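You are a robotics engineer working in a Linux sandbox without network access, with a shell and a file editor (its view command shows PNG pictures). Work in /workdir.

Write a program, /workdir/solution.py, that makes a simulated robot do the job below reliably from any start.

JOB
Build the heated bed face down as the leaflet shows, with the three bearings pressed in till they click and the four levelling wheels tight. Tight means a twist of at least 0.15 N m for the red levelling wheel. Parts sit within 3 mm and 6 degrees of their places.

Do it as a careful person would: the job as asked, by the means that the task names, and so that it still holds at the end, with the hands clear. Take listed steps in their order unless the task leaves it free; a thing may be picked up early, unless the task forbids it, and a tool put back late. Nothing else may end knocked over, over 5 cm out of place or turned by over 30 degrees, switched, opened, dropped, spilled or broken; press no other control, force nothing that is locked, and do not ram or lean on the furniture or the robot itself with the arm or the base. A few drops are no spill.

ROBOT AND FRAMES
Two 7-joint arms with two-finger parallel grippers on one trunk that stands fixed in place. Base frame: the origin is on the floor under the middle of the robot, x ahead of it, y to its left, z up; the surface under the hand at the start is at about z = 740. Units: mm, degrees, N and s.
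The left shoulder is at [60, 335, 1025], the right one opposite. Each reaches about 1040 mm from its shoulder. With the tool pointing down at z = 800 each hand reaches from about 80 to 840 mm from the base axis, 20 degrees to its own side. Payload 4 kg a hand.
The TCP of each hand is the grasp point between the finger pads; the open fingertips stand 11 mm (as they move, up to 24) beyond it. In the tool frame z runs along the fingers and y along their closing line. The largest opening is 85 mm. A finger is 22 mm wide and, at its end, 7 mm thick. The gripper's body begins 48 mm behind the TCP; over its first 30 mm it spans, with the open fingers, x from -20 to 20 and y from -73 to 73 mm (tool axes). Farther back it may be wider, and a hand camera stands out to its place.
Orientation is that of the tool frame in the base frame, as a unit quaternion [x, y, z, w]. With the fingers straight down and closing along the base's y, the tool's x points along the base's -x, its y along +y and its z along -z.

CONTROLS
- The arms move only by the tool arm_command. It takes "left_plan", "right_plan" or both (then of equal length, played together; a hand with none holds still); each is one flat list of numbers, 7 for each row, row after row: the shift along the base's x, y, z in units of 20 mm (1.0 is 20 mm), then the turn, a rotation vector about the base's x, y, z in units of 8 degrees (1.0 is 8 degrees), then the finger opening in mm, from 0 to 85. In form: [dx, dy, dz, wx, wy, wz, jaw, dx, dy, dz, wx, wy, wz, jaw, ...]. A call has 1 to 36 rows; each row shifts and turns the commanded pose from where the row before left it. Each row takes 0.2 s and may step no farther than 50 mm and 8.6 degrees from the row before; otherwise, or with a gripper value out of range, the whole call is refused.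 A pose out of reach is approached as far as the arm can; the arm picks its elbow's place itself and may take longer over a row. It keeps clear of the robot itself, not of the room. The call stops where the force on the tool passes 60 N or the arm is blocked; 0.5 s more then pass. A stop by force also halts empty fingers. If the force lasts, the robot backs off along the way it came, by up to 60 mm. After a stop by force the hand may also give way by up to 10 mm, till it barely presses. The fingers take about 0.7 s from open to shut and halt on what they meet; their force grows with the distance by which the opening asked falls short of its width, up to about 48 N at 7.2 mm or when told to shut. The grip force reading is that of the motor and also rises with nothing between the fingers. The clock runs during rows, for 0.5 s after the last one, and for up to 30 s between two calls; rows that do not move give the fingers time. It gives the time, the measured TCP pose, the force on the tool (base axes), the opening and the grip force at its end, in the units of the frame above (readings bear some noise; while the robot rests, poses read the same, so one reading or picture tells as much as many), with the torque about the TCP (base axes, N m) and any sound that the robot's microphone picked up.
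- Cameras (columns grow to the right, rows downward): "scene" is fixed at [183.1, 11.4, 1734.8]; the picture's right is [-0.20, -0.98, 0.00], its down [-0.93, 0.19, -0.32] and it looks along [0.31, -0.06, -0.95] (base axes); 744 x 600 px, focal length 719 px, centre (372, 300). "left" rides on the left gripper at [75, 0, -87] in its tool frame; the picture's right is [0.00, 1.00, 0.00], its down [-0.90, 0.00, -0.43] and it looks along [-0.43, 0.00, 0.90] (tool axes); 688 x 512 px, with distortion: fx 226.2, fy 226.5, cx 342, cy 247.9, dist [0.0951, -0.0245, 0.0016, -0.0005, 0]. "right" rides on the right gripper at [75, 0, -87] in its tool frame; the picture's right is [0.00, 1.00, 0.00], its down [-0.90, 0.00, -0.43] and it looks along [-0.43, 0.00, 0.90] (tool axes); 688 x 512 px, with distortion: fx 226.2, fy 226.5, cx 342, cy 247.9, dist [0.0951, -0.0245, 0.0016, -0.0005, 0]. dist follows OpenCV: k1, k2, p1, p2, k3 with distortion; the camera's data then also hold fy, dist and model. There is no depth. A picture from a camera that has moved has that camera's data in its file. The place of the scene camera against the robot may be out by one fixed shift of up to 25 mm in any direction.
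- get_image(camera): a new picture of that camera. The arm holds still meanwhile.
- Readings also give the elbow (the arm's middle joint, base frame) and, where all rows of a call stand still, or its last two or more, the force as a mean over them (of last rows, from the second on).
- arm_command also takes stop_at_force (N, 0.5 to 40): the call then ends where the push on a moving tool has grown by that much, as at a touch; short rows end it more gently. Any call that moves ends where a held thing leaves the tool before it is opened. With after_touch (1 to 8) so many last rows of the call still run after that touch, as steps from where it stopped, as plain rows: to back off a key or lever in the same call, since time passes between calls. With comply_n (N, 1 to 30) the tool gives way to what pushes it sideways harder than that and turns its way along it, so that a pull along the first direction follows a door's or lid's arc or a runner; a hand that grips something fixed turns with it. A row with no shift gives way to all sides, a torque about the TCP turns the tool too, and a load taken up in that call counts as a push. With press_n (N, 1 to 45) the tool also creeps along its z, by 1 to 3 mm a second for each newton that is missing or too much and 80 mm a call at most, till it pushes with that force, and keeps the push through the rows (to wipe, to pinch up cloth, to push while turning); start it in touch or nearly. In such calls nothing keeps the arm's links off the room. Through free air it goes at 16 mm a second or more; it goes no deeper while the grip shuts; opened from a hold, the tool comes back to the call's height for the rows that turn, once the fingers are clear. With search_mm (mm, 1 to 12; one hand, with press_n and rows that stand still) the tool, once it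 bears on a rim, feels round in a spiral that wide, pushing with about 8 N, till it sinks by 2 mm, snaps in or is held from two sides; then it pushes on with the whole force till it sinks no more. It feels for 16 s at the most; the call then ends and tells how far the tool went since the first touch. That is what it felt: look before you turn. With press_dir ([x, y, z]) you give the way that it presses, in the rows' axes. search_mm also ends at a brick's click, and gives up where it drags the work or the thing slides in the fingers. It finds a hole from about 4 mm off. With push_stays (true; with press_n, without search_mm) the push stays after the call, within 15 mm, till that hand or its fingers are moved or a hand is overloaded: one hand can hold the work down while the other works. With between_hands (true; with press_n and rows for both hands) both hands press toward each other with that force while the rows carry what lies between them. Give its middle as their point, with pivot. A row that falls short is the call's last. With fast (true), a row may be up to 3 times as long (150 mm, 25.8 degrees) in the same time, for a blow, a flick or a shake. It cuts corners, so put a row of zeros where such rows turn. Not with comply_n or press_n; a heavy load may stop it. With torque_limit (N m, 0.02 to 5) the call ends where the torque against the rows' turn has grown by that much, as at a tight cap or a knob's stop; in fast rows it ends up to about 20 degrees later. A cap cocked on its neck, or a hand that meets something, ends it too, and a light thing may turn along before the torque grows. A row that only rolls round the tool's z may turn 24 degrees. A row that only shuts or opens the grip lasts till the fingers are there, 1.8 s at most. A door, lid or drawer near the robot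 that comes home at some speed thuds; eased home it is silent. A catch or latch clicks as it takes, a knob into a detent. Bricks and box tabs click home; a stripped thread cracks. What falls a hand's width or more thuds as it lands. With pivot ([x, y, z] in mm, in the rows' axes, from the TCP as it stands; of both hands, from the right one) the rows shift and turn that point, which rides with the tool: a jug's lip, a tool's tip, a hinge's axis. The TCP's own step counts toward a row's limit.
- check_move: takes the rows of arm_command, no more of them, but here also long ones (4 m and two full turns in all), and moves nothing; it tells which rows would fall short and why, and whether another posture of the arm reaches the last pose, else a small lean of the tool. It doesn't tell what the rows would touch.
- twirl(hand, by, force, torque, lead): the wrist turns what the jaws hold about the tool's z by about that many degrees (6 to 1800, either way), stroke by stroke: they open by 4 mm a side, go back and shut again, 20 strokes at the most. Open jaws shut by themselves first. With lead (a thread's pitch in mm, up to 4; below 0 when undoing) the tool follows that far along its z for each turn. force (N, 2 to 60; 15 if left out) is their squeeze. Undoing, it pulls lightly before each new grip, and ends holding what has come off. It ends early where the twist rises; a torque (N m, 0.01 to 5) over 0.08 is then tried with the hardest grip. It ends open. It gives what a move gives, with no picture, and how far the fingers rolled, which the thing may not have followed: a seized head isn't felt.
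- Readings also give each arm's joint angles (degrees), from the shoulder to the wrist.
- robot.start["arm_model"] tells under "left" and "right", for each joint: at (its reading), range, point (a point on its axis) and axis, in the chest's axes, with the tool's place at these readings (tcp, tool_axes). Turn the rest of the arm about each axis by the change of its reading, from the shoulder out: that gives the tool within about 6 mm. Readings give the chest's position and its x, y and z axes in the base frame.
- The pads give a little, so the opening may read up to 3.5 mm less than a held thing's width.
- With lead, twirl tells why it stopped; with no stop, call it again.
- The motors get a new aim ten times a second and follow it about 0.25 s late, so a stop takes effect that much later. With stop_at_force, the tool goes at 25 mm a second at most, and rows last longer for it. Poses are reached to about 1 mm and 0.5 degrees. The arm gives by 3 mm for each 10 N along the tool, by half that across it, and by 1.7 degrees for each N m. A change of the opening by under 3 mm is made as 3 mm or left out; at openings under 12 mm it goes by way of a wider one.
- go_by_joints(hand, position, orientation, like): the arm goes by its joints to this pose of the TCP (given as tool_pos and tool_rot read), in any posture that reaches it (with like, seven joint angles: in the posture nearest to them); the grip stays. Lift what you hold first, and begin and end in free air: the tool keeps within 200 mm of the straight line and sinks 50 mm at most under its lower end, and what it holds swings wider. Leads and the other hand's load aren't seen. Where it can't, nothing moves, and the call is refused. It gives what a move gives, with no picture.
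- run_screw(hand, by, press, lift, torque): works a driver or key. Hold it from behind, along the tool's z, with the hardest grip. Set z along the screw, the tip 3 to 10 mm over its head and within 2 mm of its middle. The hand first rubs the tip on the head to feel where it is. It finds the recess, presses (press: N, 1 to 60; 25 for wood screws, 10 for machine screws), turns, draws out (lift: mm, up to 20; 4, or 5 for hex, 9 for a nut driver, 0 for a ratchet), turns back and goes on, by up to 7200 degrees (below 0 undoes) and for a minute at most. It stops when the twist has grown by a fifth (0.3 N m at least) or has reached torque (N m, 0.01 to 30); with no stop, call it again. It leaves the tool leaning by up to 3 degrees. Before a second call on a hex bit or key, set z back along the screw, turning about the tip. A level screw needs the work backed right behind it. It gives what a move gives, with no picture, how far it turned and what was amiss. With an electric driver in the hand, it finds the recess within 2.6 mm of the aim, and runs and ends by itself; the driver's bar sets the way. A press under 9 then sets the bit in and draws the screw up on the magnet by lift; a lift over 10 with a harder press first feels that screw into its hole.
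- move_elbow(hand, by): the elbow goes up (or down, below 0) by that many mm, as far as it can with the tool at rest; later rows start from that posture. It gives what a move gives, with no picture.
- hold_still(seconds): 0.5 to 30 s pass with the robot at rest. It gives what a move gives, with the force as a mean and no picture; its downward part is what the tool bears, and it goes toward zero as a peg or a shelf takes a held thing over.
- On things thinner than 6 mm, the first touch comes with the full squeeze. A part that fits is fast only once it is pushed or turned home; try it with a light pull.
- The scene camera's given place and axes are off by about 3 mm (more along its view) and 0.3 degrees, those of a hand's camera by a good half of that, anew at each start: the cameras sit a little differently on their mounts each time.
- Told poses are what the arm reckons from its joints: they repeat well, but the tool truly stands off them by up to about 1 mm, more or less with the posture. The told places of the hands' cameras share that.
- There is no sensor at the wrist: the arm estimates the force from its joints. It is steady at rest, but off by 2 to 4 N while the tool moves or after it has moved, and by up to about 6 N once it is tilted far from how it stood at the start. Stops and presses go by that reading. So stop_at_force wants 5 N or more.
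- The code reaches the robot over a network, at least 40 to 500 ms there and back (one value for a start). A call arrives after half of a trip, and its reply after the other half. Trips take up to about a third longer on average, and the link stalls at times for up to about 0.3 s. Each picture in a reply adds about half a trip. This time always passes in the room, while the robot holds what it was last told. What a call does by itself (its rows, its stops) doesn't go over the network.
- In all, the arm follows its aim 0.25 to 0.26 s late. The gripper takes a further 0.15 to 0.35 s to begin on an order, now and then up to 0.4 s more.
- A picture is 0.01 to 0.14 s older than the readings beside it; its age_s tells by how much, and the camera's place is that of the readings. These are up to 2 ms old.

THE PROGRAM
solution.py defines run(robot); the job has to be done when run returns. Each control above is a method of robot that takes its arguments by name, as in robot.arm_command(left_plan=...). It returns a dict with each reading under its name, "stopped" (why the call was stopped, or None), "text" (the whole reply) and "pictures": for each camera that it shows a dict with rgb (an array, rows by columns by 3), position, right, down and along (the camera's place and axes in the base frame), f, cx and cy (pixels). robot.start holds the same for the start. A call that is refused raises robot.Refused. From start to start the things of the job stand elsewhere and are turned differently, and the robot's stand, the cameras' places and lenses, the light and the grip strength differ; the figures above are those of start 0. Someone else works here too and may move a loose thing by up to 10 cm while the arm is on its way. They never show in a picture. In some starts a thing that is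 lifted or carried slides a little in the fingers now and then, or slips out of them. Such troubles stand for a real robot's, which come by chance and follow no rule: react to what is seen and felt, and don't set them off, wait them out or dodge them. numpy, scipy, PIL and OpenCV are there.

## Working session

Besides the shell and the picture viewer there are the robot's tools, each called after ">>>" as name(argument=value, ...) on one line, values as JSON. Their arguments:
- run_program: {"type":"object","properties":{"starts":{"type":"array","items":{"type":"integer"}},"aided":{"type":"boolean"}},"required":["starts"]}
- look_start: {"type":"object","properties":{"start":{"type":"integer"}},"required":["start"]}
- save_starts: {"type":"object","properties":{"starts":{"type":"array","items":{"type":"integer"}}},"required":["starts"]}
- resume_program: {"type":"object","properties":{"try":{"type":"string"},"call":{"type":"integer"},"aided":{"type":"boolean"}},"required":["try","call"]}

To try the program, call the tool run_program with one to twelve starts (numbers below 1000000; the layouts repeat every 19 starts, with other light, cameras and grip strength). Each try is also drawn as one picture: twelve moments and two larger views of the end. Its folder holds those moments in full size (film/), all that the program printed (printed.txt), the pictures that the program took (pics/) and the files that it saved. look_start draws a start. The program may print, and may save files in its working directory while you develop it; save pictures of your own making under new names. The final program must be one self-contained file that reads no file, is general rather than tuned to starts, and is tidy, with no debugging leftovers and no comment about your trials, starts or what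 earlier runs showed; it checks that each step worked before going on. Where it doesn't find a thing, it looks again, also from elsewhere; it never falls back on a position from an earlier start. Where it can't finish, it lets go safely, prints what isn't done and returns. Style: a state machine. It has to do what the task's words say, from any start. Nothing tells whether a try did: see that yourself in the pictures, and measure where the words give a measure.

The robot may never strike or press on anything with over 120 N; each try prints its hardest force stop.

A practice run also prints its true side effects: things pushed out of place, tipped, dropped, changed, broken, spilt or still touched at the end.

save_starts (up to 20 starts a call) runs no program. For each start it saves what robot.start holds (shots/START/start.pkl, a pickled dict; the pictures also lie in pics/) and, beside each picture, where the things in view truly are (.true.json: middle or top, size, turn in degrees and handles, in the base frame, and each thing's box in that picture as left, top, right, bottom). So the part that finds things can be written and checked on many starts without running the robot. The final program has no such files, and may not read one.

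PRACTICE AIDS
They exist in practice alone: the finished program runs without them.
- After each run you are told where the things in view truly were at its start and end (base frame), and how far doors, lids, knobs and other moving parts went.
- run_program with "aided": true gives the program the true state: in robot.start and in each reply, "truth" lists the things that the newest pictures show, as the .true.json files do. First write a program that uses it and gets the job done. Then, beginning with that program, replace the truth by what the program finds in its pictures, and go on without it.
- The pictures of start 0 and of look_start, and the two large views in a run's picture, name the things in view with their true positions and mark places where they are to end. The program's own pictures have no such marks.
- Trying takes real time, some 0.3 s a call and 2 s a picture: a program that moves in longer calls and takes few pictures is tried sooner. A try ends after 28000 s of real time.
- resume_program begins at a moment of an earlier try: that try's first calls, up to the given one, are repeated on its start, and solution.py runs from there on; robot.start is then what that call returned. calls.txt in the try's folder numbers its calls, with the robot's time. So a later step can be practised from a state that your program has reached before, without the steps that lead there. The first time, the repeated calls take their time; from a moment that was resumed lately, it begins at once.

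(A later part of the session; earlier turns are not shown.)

```bash
cd /workdir/dev; cat p3_see.py
```

```text
# ---------------------------------------------------------------- pictures

MAT_CHROMA = np.array([-0.19, -0.08])
# Hue, its tolerance, and the least and greatest saturation, in the plane of log(red/green), log(blue/green).
COLOURS = {"red": (-4, 20, 0.65, 9), "orange": (-42, 19, 0.58, 9), "cork": (-54, 22, 0.24, 0.85),
           "blue": (122, 28, 0.33, 9), "green": (-146, 22, 0.38, 9), "grey": (118, 48, 0.035, 0.36),
           "mat": (-157, 38, 0.08, 0.45), "wood": (-55, 45, 0.035, 0.26)}


def chroma_of(rgb):
    logs = np.log(rgb + 6.0)
    return logs[..., [0, 2]] - logs[..., 1:2]


def white_balance(rgb):
    """Channel gains that give the cutting mat its known colour."""
    patch = cv2.blur(rgb[20:rgb.shape[0] // 2].astype(np.float32), (5, 5)).reshape(-1, 3)
    chroma = chroma_of(patch[(patch[:, 1] > 60) & (patch[:, 1] < 245)])
    mat = chroma[(np.abs(chroma - [-0.3, -0.11]) < [0.2, 0.22]).all(1)]
    if len(mat) < 2000:
        return np.ones(3)
    red, blue = np.exp(MAT_CHROMA - np.median(mat, 0))
    return np.array([red, 1.0, blue])


def ramp(values, start, end):
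    return np.clip((values - start) / (end - start), 0, 1)


def filled(point_sets, shape):
    """Mask of the convex hulls of sets of points (column, row)."""
    mask = np.zeros(shape, np.uint8)
    for points in point_sets:
        cv2.fillConvexPoly(mask, np.round(cv2.convexHull(points.astype(np.float32)) * 8).astype(np.int32), 1, shift=3)
    return mask > 0


def grown(mask, by):
    return cv2.dilate(mask.view(np.uint8), cv2.getStructuringElement(cv2.MORPH_ELLIPSE, (2 * by + 1, 2 * by + 1))) > 0


def shrunk(mask, by):
    return ~grown(~mask, by)


def centroid(mask):
    return np.array([columns.mean(), rows.mean()]) if len(rows) else np.zeros(2)


class View:
    """A picture of a hand camera, with the pose of the tool and the corrected pose of the camera."""

    def __init__(self, picture, opening, mount, gains):
        self.opening = opening
        self.focal = np.array([picture["f"], picture.get("fy", picture["f"])], float)
        self.centre = np.array([picture["cx"], picture["cy"]], float)
        self.dist = np.array(picture.get("dist", np.zeros(5)), float)
        self.rgb = cv2.GaussianBlur(picture["rgb"].astype(np.float32) * np.float32(gains), (0, 0), 0.6)
        self.size = self.rgb.shape[1::-1]
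        axes = np.array([picture["right"], picture["down"], picture["along"]], float)
        R = Rotation.from_matrix(axes.T @ CAMERA_AXES).as_matrix()
        self.tool = Pose(np.asarray(picture["position"], float) - R @ CAMERA_AT, R)
        self.set_mount(mount)
        self.hidden = self.cover([self.tool(s) for s in gripper_solids(opening)], 1)
        self.layers = {}

    def set_mount(self, mount):
        self.camera = self.tool * Pose(CAMERA_AT + mount[:3], turn(mount[3:]) @ CAMERA_AXES.T)

    def project(self, points):
        local = (np.asarray(points, float) - self.camera.p) @ self.camera.R
        flat = local[..., :2] / np.maximum(local[..., 2:], 1.0)
        length = np.maximum(np.linalg.norm(flat, axis=-1, keepdims=True), 1.9)
        return self.centre + self.focal * self.distort(flat * 1.9 / length) * np.minimum(length / 1.9, 5.0)

    def distort(self, flat):
        k1, k2, p1, p2, k3 = self.dist
        x, y = flat[..., 0], flat[..., 1]
        r2 = x * x + y * y
        scale = 1 + r2 * (k1 + r2 * (k2 + r2 * k3))
        return np.stack([x * scale + 2 * p1 * x * y + p2 * (r2 + 2 * x * x),
                         y * scale + p1 * (r2 + 2 * y * y) + 2 * p2 * x * y], -1)

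    def ground(self, pixels, z):
        """The points at height z that the pixels show."""
        target = (np.asarray(pixels, float) - self.centre) / self.focal
        flat = target
        for _ in range(12):
            flat = flat + 0.8 * (target - self.distort(flat))
        rays = np.concatenate([flat, np.ones_like(flat[..., :1])], -1) @ self.camera.R.T
        return self.camera.p + rays * (z - self.camera.p[2]) / np.minimum(rays[..., 2:], -1e-3)

    def inside(self, pixels, margin=3):
        return np.all((pixels >= margin) & (pixels <= np.array(self.size) - 1 - margin), axis=-1)

    def cover(self, solids, grow=0):
        """Mask of the pixels that the convex solids fill."""
        return grown(filled([self.project(solid) for solid in solids], self.size[::-1]), grow)

    @staticmethod
    def sample(layer, pixels):
        pixels = pixels.astype(np.float32)
        grid = pixels if pixels.ndim == 3 else pixels[None]
        if grid.size == 0:
            return np.zeros(pixels.shape[:-1] + layer.shape[2:], np.float32)
        values = cv2.remap(layer, grid[..., 0], grid[..., 1], cv2.INTER_LINEAR, borderMode=cv2.BORDER_REPLICATE)
        return values if pixels.ndim == 3 else values[0]

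    def open_to(self, pixels, hidden=None):
        hidden = self.hidden if hidden is None else self.hidden | hidden
        return self.inside(pixels) & (self.sample(hidden.view(np.uint8), pixels) == 0)

    def layer(self, name):
        """Brightness, or how much each pixel has the named colour (0 to 1)."""
        if name not in self.layers:
            if name == "light":
                self.layers[name] = self.rgb.mean(2)
            elif name == "chroma":
                a, b = np.moveaxis(chroma_of(cv2.GaussianBlur(self.rgb, (0, 0), 0.6)), -1, 0)
                self.layers[name] = np.degrees(np.arctan2(b, a)), np.hypot(a, b)
            elif name == "pale":
                self.layers[name] = (1 - self.layer("mat")) * ramp(self.layer("chroma")[1], 0.24, 0.14)
            else:
                hue, saturation = self.layer("chroma")
                wanted, tolerance, least, most = COLOURS[name]
                self.layers[name] = (ramp(np.abs(wrap(hue - wanted)), 1.25 * tolerance, 0.75 * tolerance)
                                     * ramp(saturation, 0.75 * least, 1.25 * least)
                                     * ramp(saturation, 1.15 * most, 0.85 * most)).astype(np.float32)
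        return self.layers[name]


def carried(pose, edges):
    return np.c_[pose(edges[:, :3]), edges[:, 3:] @ pose.R.T]


def find_edges(view, edges, reach, colour=None, hidden=None):
    """Looks across each edge sample for its step in the picture: to the brighter side, or into the colour.

    Gives which samples are in sight, which were found, and for all their pixels and normals.
    """
    pixels = view.project(edges[:, :3])
    if len(edges) == 0:
        return np.zeros(0, bool), np.zeros(0, bool), pixels, pixels
    along = unit(view.project(edges[:, :3] + 0.3 * edges[:, 3:]) - pixels)
    normals = np.c_[along[:, 1], -along[:, 0]]
    steps = np.arange(-reach - 1, reach + 1.01, 0.5)
    across = pixels[:, None] + steps[:, None] * normals[:, None]
    half = 0.6 * normals[:, None]
    change = view.sample(view.rgb, across + half) - view.sample(view.rgb, across - half)
    if colour is None:
        slopes, weights = change.mean(2), 1.0
    else:
        layer = view.layer(colour)
        slopes = np.linalg.norm(change, axis=2) / 1.5
        weights = ramp(view.sample(layer, across + 3 * half) - view.sample(layer, across - 3 * half), 0.15, 0.8)[:, 1:-1]
    slopes = ndimage.convolve1d(slopes, [0.25, 0.5, 0.25], axis=1, mode="nearest")
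    peaks = (slopes[:, 1:-1] >= slopes[:, :-2]) & (slopes[:, 1:-1] > slopes[:, 2:])
    merit = np.where(peaks, slopes[:, 1:-1], 0) * weights * np.exp(-0.5 * (steps[1:-1] / reach) ** 2)
    best, rows = merit.argmax(1) + 1, np.arange(len(edges))
    before, peak, after = slopes[rows, best - 1], slopes[rows, best], slopes[rows, best + 1]
    offsets = steps[best] + np.clip(0.25 * (before - after) / np.minimum(before - 2 * peak + after, -1e-6), -0.5, 0.5)
    seen = view.open_to(pixels + normals, hidden) & view.open_to(pixels - normals, hidden)
    return seen, seen & (merit.max(1, initial=0) > 2.5), pixels + offsets[:, None] * normals, normals


def outline(view, shape, pose):
    """Edge samples, in the part's frame, along its outline as this view shows it."""
    if not shape.colour:
        return np.zeros((0, 6))
    corners = [view.project(pose(solid)) for solid in shape.solids]
    hulls = [cv2.convexHull(c.astype(np.float32), clockwise=True, returnPoints=False)[:, 0] for c in corners]
    samples = []
    for k, (solid, pixels, hull) in enumerate(zip(shape.solids, corners, hulls)):
        ring = np.r_[hull, hull[:1]]
        run = np.r_[0, np.cumsum(np.linalg.norm(np.diff(pixels[ring], axis=0), axis=1))]
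        marks = np.arange(0.5, run[-1], max(1.5, run[-1] / 160))
        side = np.searchsorted(run, marks) - 1
        part = ((marks - run[side]) / (run[side + 1] - run[side]))[:, None]
        a, b = solid[ring[side]], solid[ring[side + 1]]
        edges = np.c_[a + (b - a) * part, unit(b - a)]
        spots = view.project(pose(edges[:, :3]))
        along = unit(pixels[ring[side + 1]] - pixels[ring[side]])
        beyond = spots + np.c_[-along[:, 1], along[:, 0]]
        keep = np.ones(len(edges), bool)
        for j, (other, other_hull) in enumerate(zip(corners, hulls)):
            if j != k:
                polygon = other[other_hull]
                sides, offsets = np.roll(polygon, -1, 0) - polygon, beyond[:, None] - polygon
                keep &= (sides[:, 0] * offsets[..., 1] - sides[:, 1] * offsets[..., 0] > 0).any(1)
        samples.append(edges[keep])
    return np.vstack(samples)


class Sighting:
    """A part's pose as fitted to a picture; support is the share of its visible edges that agree with it."""

    def __init__(self, view, pose, support, count, spread):
        self.pose, self.support, self.count, self.spread = pose, support, count, spread
        self.distance = float(np.linalg.norm(pose.p - view.camera.p))
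        self.merit = support


ON_BENCH = (20, 20, 0.01, 0.01, 0.01, 30)


def fit(view, shape, pose, freedom=ON_BENCH, reaches=(5, 3, 2, 1.5), hidden=None, frame=None):
    """Fits a part's edges to the picture. freedom tells how far it may shift and turn along the frame's axes.

    Blur makes bright things look a little larger, so each kind of edge may also swell as a whole.
    """
    axes = np.eye(3) if frame is None else frame
    centre = pose([0, 0, shape.height / 2])
    stiffness = np.diag(1 / np.r_[freedom, 0.4, 0.4] ** 2)
    if shape.period == 0 and frame is None:
        stiffness[5, 5] = 1e4

    def posed(x):
        R = turn(axes @ x[3:6])
        return Pose(centre + axes @ x[:3] + R @ (pose.p - centre), R @ pose.R)

    slack = shape.rough * view.focal[0] / np.linalg.norm(centre - view.camera.p)
    x, normal = np.zeros(8), stiffness
    for reach in reaches:
        now = posed(x)
        groups = [(shape.marks, None), (outline(view, shape, now), shape.colour)]
        results = [find_edges(view, carried(now, edges), reach + slack, colour, hidden) for edges, colour in groups]
        seen, found, pixels, normals = (np.concatenate(parts) for parts in zip(*results))
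        points = np.vstack([edges[:, :3] for edges, _ in groups])[found]
        kinds = np.repeat([6, 7], [len(edges) for edges, _ in groups])[found]

        def misses(y):
            return ((view.project(posed(y)(points)) - pixels[found]) * normals[found]).sum(1) + y[kinds]

        for scale in (reach / 2, reach / 3, reach / 4):
            miss = misses(x)
            slope = np.stack([(misses(x + 0.02 * step) - miss) / 0.02 for step in np.eye(8)], 1)
            weighted = slope.T / (1 + (miss / (scale + 2 * slack)) ** 2) / 0.8 ** 2
            normal = weighted @ slope + stiffness
            x = x - np.linalg.solve(normal, weighted @ miss + stiffness @ x)
    count = int((np.abs(misses(x)) < 0.8 + slack).sum())
    return Sighting(view, posed(x), count / max(int(seen.sum()), 1), count, np.sqrt(np.diag(np.linalg.inv(normal))))


def colour_match(view, shape, pose, hidden):
    """How well the part's colour fills its outline and stops there (0 to 1), and how much of it is in sight."""
    corners = [view.project(pose(solid)) for solid in shape.solids]
    low = np.floor(np.vstack(corners).min(0)).astype(int) - 8
    size = np.ceil(np.vstack(corners).max(0)).astype(int) + 8 - low
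    if size.max() > 600:
        return 0.0, 0.0
    pixels = np.stack(np.meshgrid(np.arange(size[0]), np.arange(size[1])), -1) + low
    colour, seen = view.sample(view.layer(shape.colour), pixels), view.open_to(pixels, hidden)
    body = filled([c - low for c in corners], size[::-1])
    core, halo = shrunk(body, 1) & seen, grown(body, 5) & ~grown(body, 2) & seen
    if core.sum() < 10 or halo.sum() < 10:
        return 0.0, 0.0
    return float(colour[core].mean() - colour[halo].mean()), float(seen[body].mean())


def guess_by_colour(view, shape, rests, hidden):
    """Poses that explain the blobs of the part's colour; rests are the ways that it may lie, at the origin."""
    blobs = (view.layer(shape.colour) > 0.5) & ~view.hidden & ~hidden
    count, labels, boxes, centres = cv2.connectedComponentsWithStats(shrunk(grown(blobs, shape.gaps), shape.gaps).view(np.uint8))
    guesses = []
    for k in range(1, count):
        if boxes[k, 4] < 25 or not on_bench(view.ground(centres[k], BENCH + shape.height / 2)):
            continue
        low = np.maximum(boxes[k, :2] - boxes[k, 2:4].max() // 2, 0)
        high = boxes[k, :2] + boxes[k, 2:4] + boxes[k, 2:4].max() // 2
        window = np.s_[low[1]:high[1], low[0]:high[0]]
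        blob, free = (labels[window] == k) & blobs[window], ~view.hidden[window] & ~hidden[window]
        middle, trials = centroid(blob), []
        for rest in rests:
            inner = rest(np.vstack(shape.solids).mean(0))
            pose = rest.moved(view.ground(middle + low, inner[2]) - inner)
            body = filled([view.project(pose(solid)) - low for solid in shape.solids], blob.shape) & free
            if 0.3 < blob.sum() / max(body.sum(), 1) < 2.2:
                pose = pose.moved(view.ground(middle + low, inner[2]) - view.ground(centroid(body) + low, inner[2]))
                body = filled([view.project(pose(solid)) - low for solid in shape.solids], blob.shape) & free
                trials.append(((body & blob).sum() / (body | blob).sum(), pose))
        trials.sort(key=lambda trial: -trial[0])
        guesses += [pose for overlap, pose in trials[:4] if overlap > 0.4]
    return guesses


def guess_by_marks(view, shape, near, radius, yaws, hidden, z):
    """The poses, with the origin at height z, at which the part's marks best match a top view of the bench."""
    step = 2.0
    n = fft.next_fast_len(int(2 * (radius + np.linalg.norm(shape.marks[:, :2], axis=1).max()) / step) + 4)
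    x, y = np.meshgrid((np.arange(n) - n / 2) * step + near[0], (np.arange(n) - n / 2) * step + near[1])
    pixels = view.project(np.stack([x, y, np.full_like(x, z + shape.marks[:, 2].mean())], -1))
    down, across = np.gradient(cv2.GaussianBlur(np.log(view.sample(view.layer("light"), pixels) + 10), (0, 0), 0.7))
    slopes = (across + 1j * down) / np.sqrt(across ** 2 + down ** 2 + 0.05 ** 2) * view.open_to(pixels, hidden)
    spectrum, allowed = fft.fft2(slopes.astype(np.complex64)), np.maximum(abs(x - near[0]), abs(y - near[1])) <= radius
    trials = []
    for yaw in yaws:
        edges = carried(Pose([0, 0, 0], spin(yaw)), shape.marks)
        cells = np.round(edges[:, :2] / step).astype(int) % n
        kernel = np.zeros((n, n), np.complex64)
        np.add.at(kernel, (cells[:, 1], cells[:, 0]), -edges[:, 4] + 1j * edges[:, 3])
        scores = fft.ifft2(spectrum * fft.fft2(kernel).conj()).real * allowed
        best = scores.argmax()
        trials.append((scores.flat[best], Pose([x.flat[best], y.flat[best], z], spin(yaw))))
    trials.sort(key=lambda trial: -trial[0])
    return [pose for _, pose in trials[:4]]


def share_in_sight(view, shape, pose, hidden=None):
    corners = pose(np.vstack(shape.solids))
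    return float(view.open_to(view.project(np.vstack([corners, (corners + corners.mean(0)) / 2])), hidden).mean())


def judged(view, shape, guess, hidden, freedom=ON_BENCH):
    """Fits a guess, and weighs it by its edges, its colour and the spots that tell its ends apart."""
    sighting = fit(view, shape, guess, freedom, (6, 4, 2.5, 1.5), hidden)
    if shape.colour:
        match, shown = colour_match(view, shape, sighting.pose, hidden)
        sighting.merit *= ramp(match, 0.2, 0.7) * ramp(shown, 0.45, 0.8)
    else:
        sighting.merit *= ramp(sighting.count / len(shape.marks), 0.1, 0.4)
    if shape.clue:
        spots = view.project(sighting.pose(shape.clue))
        light, dark = view.sample(view.layer("light"), spots) + 5
        sighting.merit *= ramp(light / dark, 1.0, 1.4) if view.open_to(spots, hidden).all() else 0.6
    return sighting


def sits(view, shape, pose, hidden=None):
    """Whether the picture shows the part at that pose."""
    hidden = view.hidden if hidden is None else hidden
    sighting = fit(view, shape, pose, (3, 3, 0.01, 0.01, 0.01, 5), (6, 4, 2.5, 1.5), hidden)
    skew = abs(wrap(sighting.pose.yaw - pose.yaw)) if shape.period else 0.0
    match, _ = colour_match(view, shape, sighting.pose, hidden)
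    dbg('  check', (pose.inverse() * sighting.pose).p, 'skew %.1f sup %.2f match %.2f' % (skew, sighting.support, match))
    return apart(sighting.pose.p, pose.p) < 2.2 and (skew < 4 or shape is BRACKET) and sighting.support > 0.35 and match > 0.2


def search(view, shape, hidden, near, radius, rests=None):
    """Sightings of the shape within a radius of a place, the best first, one for each spot."""
    guesses = []
    if shape in (PLATE, CARRIAGE, TRAY):
        guesses += guess_by_marks(view, shape, near, min(radius, 400), np.arange(0, 180, 3.0), hidden, BENCH)
        guesses += [pose.moved(by=180 * UP) for pose in guesses if shape.period > 180]
    if shape.colour:
        rests = rests or [Pose([0, 0, BENCH], spin(yaw)) for yaw in np.arange(0, max(shape.period, 1), 7.5)]
        guesses += guess_by_colour(view, shape, rests, hidden)
    kept = []
    for sighting in sorted((judged(view, shape, guess, hidden) for guess in guesses if apart(guess.p, near) < 1.5 * radius),
                           key=lambda sighting: -sighting.merit):
        if sighting.merit > 0.35 and all(apart(shape.middle(sighting.pose), shape.middle(other.pose)) > 14 for other in kept):
            kept.append(sighting)
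    return kept


def vote(views, shape, near, radius, masks):
    """Poses of the shape that the views agree on, the surest first, each as the nearest camera saw it."""
    found = [search(view, shape, mask, near, radius) for view, mask in zip(views, masks)]
    ranked = []
    for sighting in sorted(itertools.chain(*found), key=lambda sighting: sighting.distance / sighting.merit):
        middle = shape.middle(sighting.pose)
        if all(apart(middle, shape.middle(pose)) > 22 for _, pose in ranked):
            score = 0.0
            for view, mask, others in zip(views, masks, found):
                merits = [other.merit for other in others if apart(middle, shape.middle(other.pose)) < 22]
                plain = share_in_sight(view, shape, sighting.pose, mask) > 0.95 and np.linalg.norm(middle - view.camera.p) < 450
                score += max(merits, default=-0.4 * plain)
            ranked.append((score, sighting.pose))
    return [pose for score, pose in sorted(ranked, key=lambda entry: -entry[0]) if score > 0.3]


def calibrate(views, plate):
    """Finds how the camera sits on its mount from several pictures of the bare plate; gives that and the plate's pose."""
    def plate_in(x, k):
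        return Pose(plate.p + [x[6], x[7], 0] + x[10 + 3 * k:13 + 3 * k], spin(x[8]) @ plate.R)

    def misses(x, finds):
        errors = [x / spreads]
        for k, (view, (_, found, pixels, normals)) in enumerate(zip(views, finds)):
            view.set_mount(x[:6])
            offsets = view.project(plate_in(x, k)(PLATE.marks[found, :3])) - pixels[found]
            miss = (offsets * normals[found]).sum(1) + x[9]
            errors.append(miss / np.sqrt(1 + np.abs(miss) / 0.4) / 0.6)
        return np.concatenate(errors)

    spreads = np.r_[[1.7] * 3, [0.4] * 3, 10, 10, 10, 0.4, [0.25] * 3 * len(views)]
    x = np.zeros(len(spreads))
    for reach in (7, 4, 2.5, 1.5):
        for view in views:
            view.set_mount(x[:6])
        finds = [find_edges(view, carried(plate_in(x, k), PLATE.marks), reach) for k, view in enumerate(views)]
        x = least_squares(misses, x, args=(finds,), x_scale=spreads, max_nfev=12).x
    support = sum(found.sum() for _, found, _, _ in finds) / max(sum(seen.sum() for seen, _, _, _ in finds), 1)
    return x[:6], Pose(plate.p + [x[6], x[7], 0], spin(x[8]) @ plate.R), support
```

```bash
cd /workdir/dev; cat p4_arm.py p5_bench.py
```

```text
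# ---------------------------------------------------------------- arms

WRIST_BACK = 309.5
ARM_SPAN = 722.0
ROLL_RANGE = (0.0, 335.0)
CRUISE = BENCH + 82.0


class Stance:
    """A tool pose as a place, an unwrapped yaw and a lean (a turn about a level axis)."""

    def __init__(self, p, yaw, lean=(0.0, 0.0, 0.0)):
        self.p, self.yaw, self.lean = np.array(p, float), float(yaw), np.array(lean, float)

    @property
    def pose(self):
        return Pose(self.p, turn(self.lean) @ spin(self.yaw) @ TOOL_DOWN)

    def shifted(self, shift):
        return Stance(self.p + shift, self.yaw, self.lean)

    def at(self, z):
        return Stance(at_height(self.p, z), self.yaw, self.lean)

    def toward(self, other, part):
        return Stance(self.p + (other.p - self.p) * part, self.yaw + (other.yaw - self.yaw) * part,
                      self.lean + (other.lean - self.lean) * part)

    @staticmethod
    def of(pose, near_yaw):
        axis = -pose.R[:, 2]
        lean = unit(np.cross(UP, axis)) * np.degrees(np.arccos(np.clip(axis[2], -1, 1)))
        yaw = bearing_of((turn(-lean) @ pose.R @ TOOL_DOWN)[:, 0])
        return Stance(pose.p, near_yaw + wrap(yaw - near_yaw), lean)


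class Arm:
    """One arm: keeps the commanded pose, plays paths and takes pictures."""

    def __init__(self, robot, name):
        self.robot, self.name = robot, name
        self.side = 1 if name == "left" else -1
        self.shoulder = np.array(robot.start["chest position"], float) + [60.0, 335.0 * self.side, 0.0]
        self.mount = np.zeros(6)
        self.gains = None
        self.load, self.parked = None, False
        self.bias, self.looks = np.zeros(3), 0
        self.jaw, self.clicks = 85.0, 0
        self.read(robot.start)
        self.aim = self.measured

    def read(self, reply):
        self.reply = reply
        self.width = float(reply[self.name + "_grip_width"])
        self.force = np.array(reply[self.name + "_force"], float)
        self.twist = float(reply[self.name + "_ft_torque"][2])
        self.clicks += any("heard" in line and ("snap" in line or "click" in line) for line in reply["text"].splitlines())
        self.reading = np.array(reply[self.name + "_tool_pos"], float)
        pose = Pose(self.reading + self.bias, Rotation.from_quat(reply[self.name + "_tool_rot"]).as_matrix())
        forearm = bearing_of(pose([0, 0, -WRIST_BACK]) - reply[self.name + "_elbow"])
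        self.measured = Stance.of(pose, forearm + self.side * (180 - reply[self.name + "_joint angles"][6]))

    @property
    def pose(self):
        return self.measured.pose

    def spare_reach(self, p, lean=(0.0, 0.0, 0.0)):
        """How much farther the arm could stretch with the tool over that place, high enough to travel."""
        return ARM_SPAN - np.linalg.norm(at_height(p, max(p[2], CRUISE)) + turn(lean) @ UP * WRIST_BACK - self.shoulder)

    def yaw_range(self, p):
        """The least and the greatest yaw that the wrist can take at that place."""
        out = bearing_of(np.asarray(p) - self.shoulder)
        return sorted(out + self.side * roll for roll in ROLL_RANGE)

    def stance_for(self, pose):
        """The tool pose as a stance whose yaw is as near to the wrist's range as whole turns can bring it."""
        return Stance.of(pose, np.mean(self.yaw_range(pose.p)))

    def can_take(self, stance):
        low, high = self.yaw_range(stance.p)
        return self.spare_reach(stance.p, stance.lean) > 5 and low + 5 <= stance.yaw <= high - 5

    def send(self, rows, goal, **options):
        reply = self.robot.arm_command(**{self.name + "_plan": [float(x) for row in rows for x in row]}, **options)
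        self.read(reply)
        miss = self.measured.p - goal.p
        if reply["stopped"] or "press_n" in options or np.linalg.norm(miss) > 4.0:
            self.aim = self.measured
        else:
            self.aim = goal if options else goal.toward(self.measured, 0.2)
        return reply

    def move(self, *goals, jaw=None, step=45.0, rest=0, **options):
        """Goes through the stances in straight lines; tells whether the path was played to its end."""
        if jaw is not None:
            self.jaw = float(np.clip(jaw, 0, 85))
        path = [self.aim]
        for goal in goals:
            start = path[-1]
            swing = np.hypot(goal.yaw - start.yaw, np.linalg.norm(goal.lean - start.lean))
            n = int(max(1, np.ceil(np.linalg.norm(goal.p - start.p) / step), np.ceil(swing / 8.0)))
            path += [start.toward(goal, (k + 1) / n) for k in range(n)]
        path += [path[-1]] * rest
        rows = [np.r_[(b.p - a.p) / 20, turn_vector(b.pose.R @ a.pose.R.T) / 8, self.jaw] for a, b in zip(path, path[1:])]
        for first in range(0, len(rows), 36):
            last = min(first + 36, len(rows))
            if self.send(rows[first:last], path[last], **options)["stopped"]:
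                return False
        return np.linalg.norm(self.measured.p - path[-1].p) < 8.0

    def roll(self, by, lead=0.0, **options):
        """Turns the upright tool, following a thread of that lead; tells whether it went all the way."""
        n, climb = int(abs(by) // 23.5) + 1, lead * by / 360
        rows = [[0, 0, climb / n / 20, 0, 0, by / n / 8, self.jaw]] * n
        return not self.send(rows, Stance(self.aim.p + climb * UP, self.aim.yaw + by), **options)["stopped"]

    def grip(self, jaw):
        self.jaw = float(np.clip(jaw, 0, 85))
        self.send([[0] * 6 + [self.jaw]], self.aim)
        return self.width

    def look(self):
        picture = self.robot.get_image(camera=self.name)["pictures"][self.name]
        if self.gains is None:
            self.gains = white_balance(picture["rgb"])
        view = View(picture, self.width, self.mount, self.gains)
        self.looks += 1
        change = (view.tool.p - self.reading - self.bias) / min(self.looks, 12)
        self.bias = self.bias + change
        self.aim, self.measured = self.aim.shifted(change), self.measured.shifted(change)
        return view


# ---------------------------------------------------------------- what lies where

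CELL = 2.0
CHART_CORNER = np.array([180.0, -660.0])
CHART_SHAPE = (660, 420)
HUB = np.array([540.0, 0.0, BENCH])
HUB_RADIUS = 170.0


class Setback(Exception):
    """A step did not work out; it may be tried again after another look."""


def cells_of(points):
    return (np.asarray(points)[..., :2] - CHART_CORNER) / CELL


def cell_index(points):
    cells = np.clip(np.round(cells_of(points)).astype(int), 0, np.array(CHART_SHAPE[::-1]) - 1)
    return cells[..., 1], cells[..., 0]


def footprints(solids):
    return filled([cells_of(solid) for solid in solids], CHART_SHAPE)


def distance_from(mask):
    return np.minimum(cv2.distanceTransform((~mask).view(np.uint8), cv2.DIST_L2, 3), 1000) * CELL


def outline_of(points):
    return cv2.convexHull(np.asarray(points)[:, :2].astype(np.float32))


class Relief:
    """For each place and height over the bench: how far it is, sideways, from anything that stands as high."""

    def __init__(self, solids):
        heights = np.zeros(CHART_SHAPE)
        for solid in sorted(solids, key=lambda solid: solid[:, 2].max()):
            heights[footprints([solid])] = solid[:, 2].max() - BENCH
        self.gaps = np.stack([distance_from(heights > level) for level in np.arange(0, 64, 2.0)])

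    def clearance(self, points):
        levels = np.clip((points[:, 2] - BENCH - 0.5) // 2, 0, len(self.gaps) - 1).astype(int)
        return float(self.gaps[(levels, *cell_index(points))].min())


class Thing:
    """One part. Its place is in the frame of its base (a hand, the plate, the tray), or else in the robot's."""

    def __init__(self, shape, place, base=None):
        self.shape, self.place, self.base = shape, place, base
        self.seen_in = None

    @property
    def pose(self):
        return self.base.pose * self.place if self.base else self.place

    def bodies(self):
        return [self.pose(body) for body in self.shape.bodies]

    def rest_on(self, base, pose):
        self.base, self.place = base, base.pose.inverse() * pose if base else pose


def plate_zone(pose, margin):
    """The room that the plate and its bracket take up."""
    edge = 75 + margin
    return [pose(box(-edge, edge, -edge, edge, 0, 0)), pose(box(-82 - margin, -42 + margin, 70, 100 + margin, 0, 0))]


class Bench:
    """What is known about the things on the bench."""

    def __init__(self):
        self.plate, self.things, self.fitted = None, [], {}
        self.mat = np.zeros(CHART_SHAPE, bool)
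        self.off_mat = np.zeros(CHART_SHAPE, np.float32)

    def loose(self, shape=None):
        return [thing for thing in self.things
                if shape in (None, thing.shape) and thing not in self.fitted.values() and not isinstance(thing.base, Arm)]

    def open_seats(self, seats):
        return [seat for seat in seats if seat not in self.fitted]

    def relief(self, without=None):
        things = [thing for thing in self.things + [self.plate] if thing is not without and not isinstance(thing.base, Arm)]
        return Relief([body for thing in things for body in thing.bodies()])

    def masked(self, view, things):
        """The pixels that these things, and whatever the hands hold, fill in the picture."""
        things = list(things) + [thing for thing in self.things if isinstance(thing.base, Arm)]
        return view.cover([body for thing in things for body in thing.bodies()], 2)

    def built(self):
        return [self.plate, *self.fitted.values()]

    def chart_mat(self, views):
        """Marks where the pictures show the cutting mat: nothing tall stands there."""
        grid = np.stack(np.meshgrid(np.arange(CHART_SHAPE[1]), np.arange(CHART_SHAPE[0])), -1) * CELL + CHART_CORNER
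        grid = np.dstack([grid, np.full(CHART_SHAPE, BENCH)])
        for view in views:
            pixels = view.project(grid)
            near = np.linalg.norm(grid - view.camera.p, axis=2) < 480
            self.mat |= (view.sample(view.layer("mat"), pixels) > 0.5) & view.open_to(pixels) & near
        under = grown(footprints([body for thing in self.things + [self.plate] for body in thing.bodies()]), 6)
        self.mat = grown(shrunk(self.mat | under, 3), 3)
        self.off_mat = distance_from(grown(shrunk(self.mat, 35), 35))

    def take_stock(self, views):
        """Finds the plate and all loose parts in the pictures; gives the names of what is missing."""
        if self.fitted:
            missing = [] if any(self.see_plate(view) for view in views) else [PLATE.name]
        else:
            poses = vote(views, PLATE, HUB + [80, 0, 0], 320, [view.hidden for view in views])
            if not poses:
                return [PLATE.name]
            missing, self.plate = [], Thing(PLATE, poses[0])
        masks = [self.masked(view, self.built()) for view in views]
        for shape in LOOSE_SHAPES:
            things = self.loose(shape)
            wanted = shape.count - sum(thing.shape is shape and thing not in things for thing in self.things)
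            poses = vote(views, shape, HUB + [80, 0, 0], 480, masks)[:wanted] if wanted else []
            missing += [shape.name] * (wanted - len(poses))
            for pose in poses:
                if things:
                    thing = min(things, key=lambda thing: apart(thing.pose.p, pose.p))
                    things.remove(thing)
                    thing.rest_on(None, like(pose, thing.pose, shape))
                else:
                    self.things.append(Thing(shape, pose))
                    if shape is TRAY:
                        self.things += [Thing(BEARING, pocket, self.things[-1]) for pocket in TRAY_POCKETS]
        self.chart_mat(views)
        return missing

    def observe(self, view):
        """Brings the loose things near the camera up to date; one may have been moved since it was last seen."""
        hidden = self.masked(view, self.built())
        strays = []
        for thing in self.loose():
            if thing.base is None and apart(thing.pose.p, view.camera.p) < 240:
                sighting = judged(view, thing.shape, thing.pose, hidden)
                if sighting.merit > 0.45:
                    thing.place, thing.seen_in = sighting.pose, view
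                else:
                    strays.append(thing)
        for thing in strays:
            others = [other for other in self.loose(thing.shape) if other is not thing]
            for sighting in search(view, thing.shape, hidden, thing.pose.p, 130):
                if sighting.merit > 0.45 and all(apart(sighting.pose.p, other.pose.p) > 14 for other in others):
                    dbg('  stray', thing.shape.name, thing.pose.p, '->', sighting.pose.p, sighting.merit)
                    thing.place, thing.seen_in = like(sighting.pose, thing.pose, thing.shape), view
                    break

    def fit_plate(self, view, guess, hidden):
        """Fits the plate's print and edges, leaving out what the parts on it would hide."""
        for reaches in ((6, 4, 2.5), (2.5, 1.5)):
            on_it = [guess(thing.place(body)) for thing in self.things if thing.base is self.plate for body in thing.shape.bodies]
            sighting = fit(view, PLATE, guess, (6, 6, 1.0, 0.05, 0.05, 5), reaches, hidden | view.cover(on_it, 2))
            guess = Pose(at_height(sighting.pose.p, BENCH), spin(sighting.pose.yaw))
        dbg('  plate', sighting.pose.p, 'moved', sighting.pose.p - self.plate.pose.p, 'yaw %.2f %.2f' % (sighting.pose.yaw, sighting.pose.yaw - self.plate.pose.yaw), 'sup %.2f' % sighting.support, sighting.count, sighting.spread[[0, 1, 2, 5]])
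        return sighting

    def see_plate(self, view, hidden=None):
        """Follows the plate from where it last lay; gives its pose as this picture shows it, or None."""
        before = self.plate.pose
        hidden = self.masked(view, []) | (view.hidden if hidden is None else hidden)
        sighting = self.fit_plate(view, before, hidden)
        if sighting.support < 0.7:
            guesses = guess_by_marks(view, PLATE, before.p, 130, before.yaw + np.arange(-60, 61, 3.0), hidden, BENCH)
            sighting = max((self.fit_plate(view, guess, hidden) for guess in guesses), key=lambda s: s.support ** 3 * s.count)
            if sighting.support < 0.88 or sighting.count < 90:
                return None
        if sighting.count < 40 or sighting.spread[:2].max() > 0.6:
            return None
        self.plate.place = Pose(at_height(sighting.pose.p, BENCH), spin(sighting.pose.yaw))
        return sighting.pose

    def see_seat(self, view, plate, seat):
        """Where a part has to go. The holders are the carriage's, which has a little play on the screws."""
        if seat.shape is not BEARING:
            return plate * seat.place
        hidden = self.masked(view, [thing for thing in self.things if thing.shape is BEARING])
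        sighting = fit(view, CARRIAGE, plate * CARRIAGE_SEAT.place, (0.6, 0.6, 0.2, 0.01, 0.01, 0.4), (2.5, 1.5), hidden)
        dbg('  carriage', (plate.inverse() * sighting.pose).p, wrap(sighting.pose.yaw - plate.yaw), sighting.support, sighting.count)
        return sighting.pose * CARRIAGE_SEAT.place.inverse() * seat.place


def like(pose, earlier, shape):
    """Of the poses that look the same, the one turned least from an earlier one."""
    return min((pose * Pose([0, 0, 0], spin(angle)) for angle in shape.turns()), key=lambda p: abs(wrap(p.yaw - earlier.yaw)))
```

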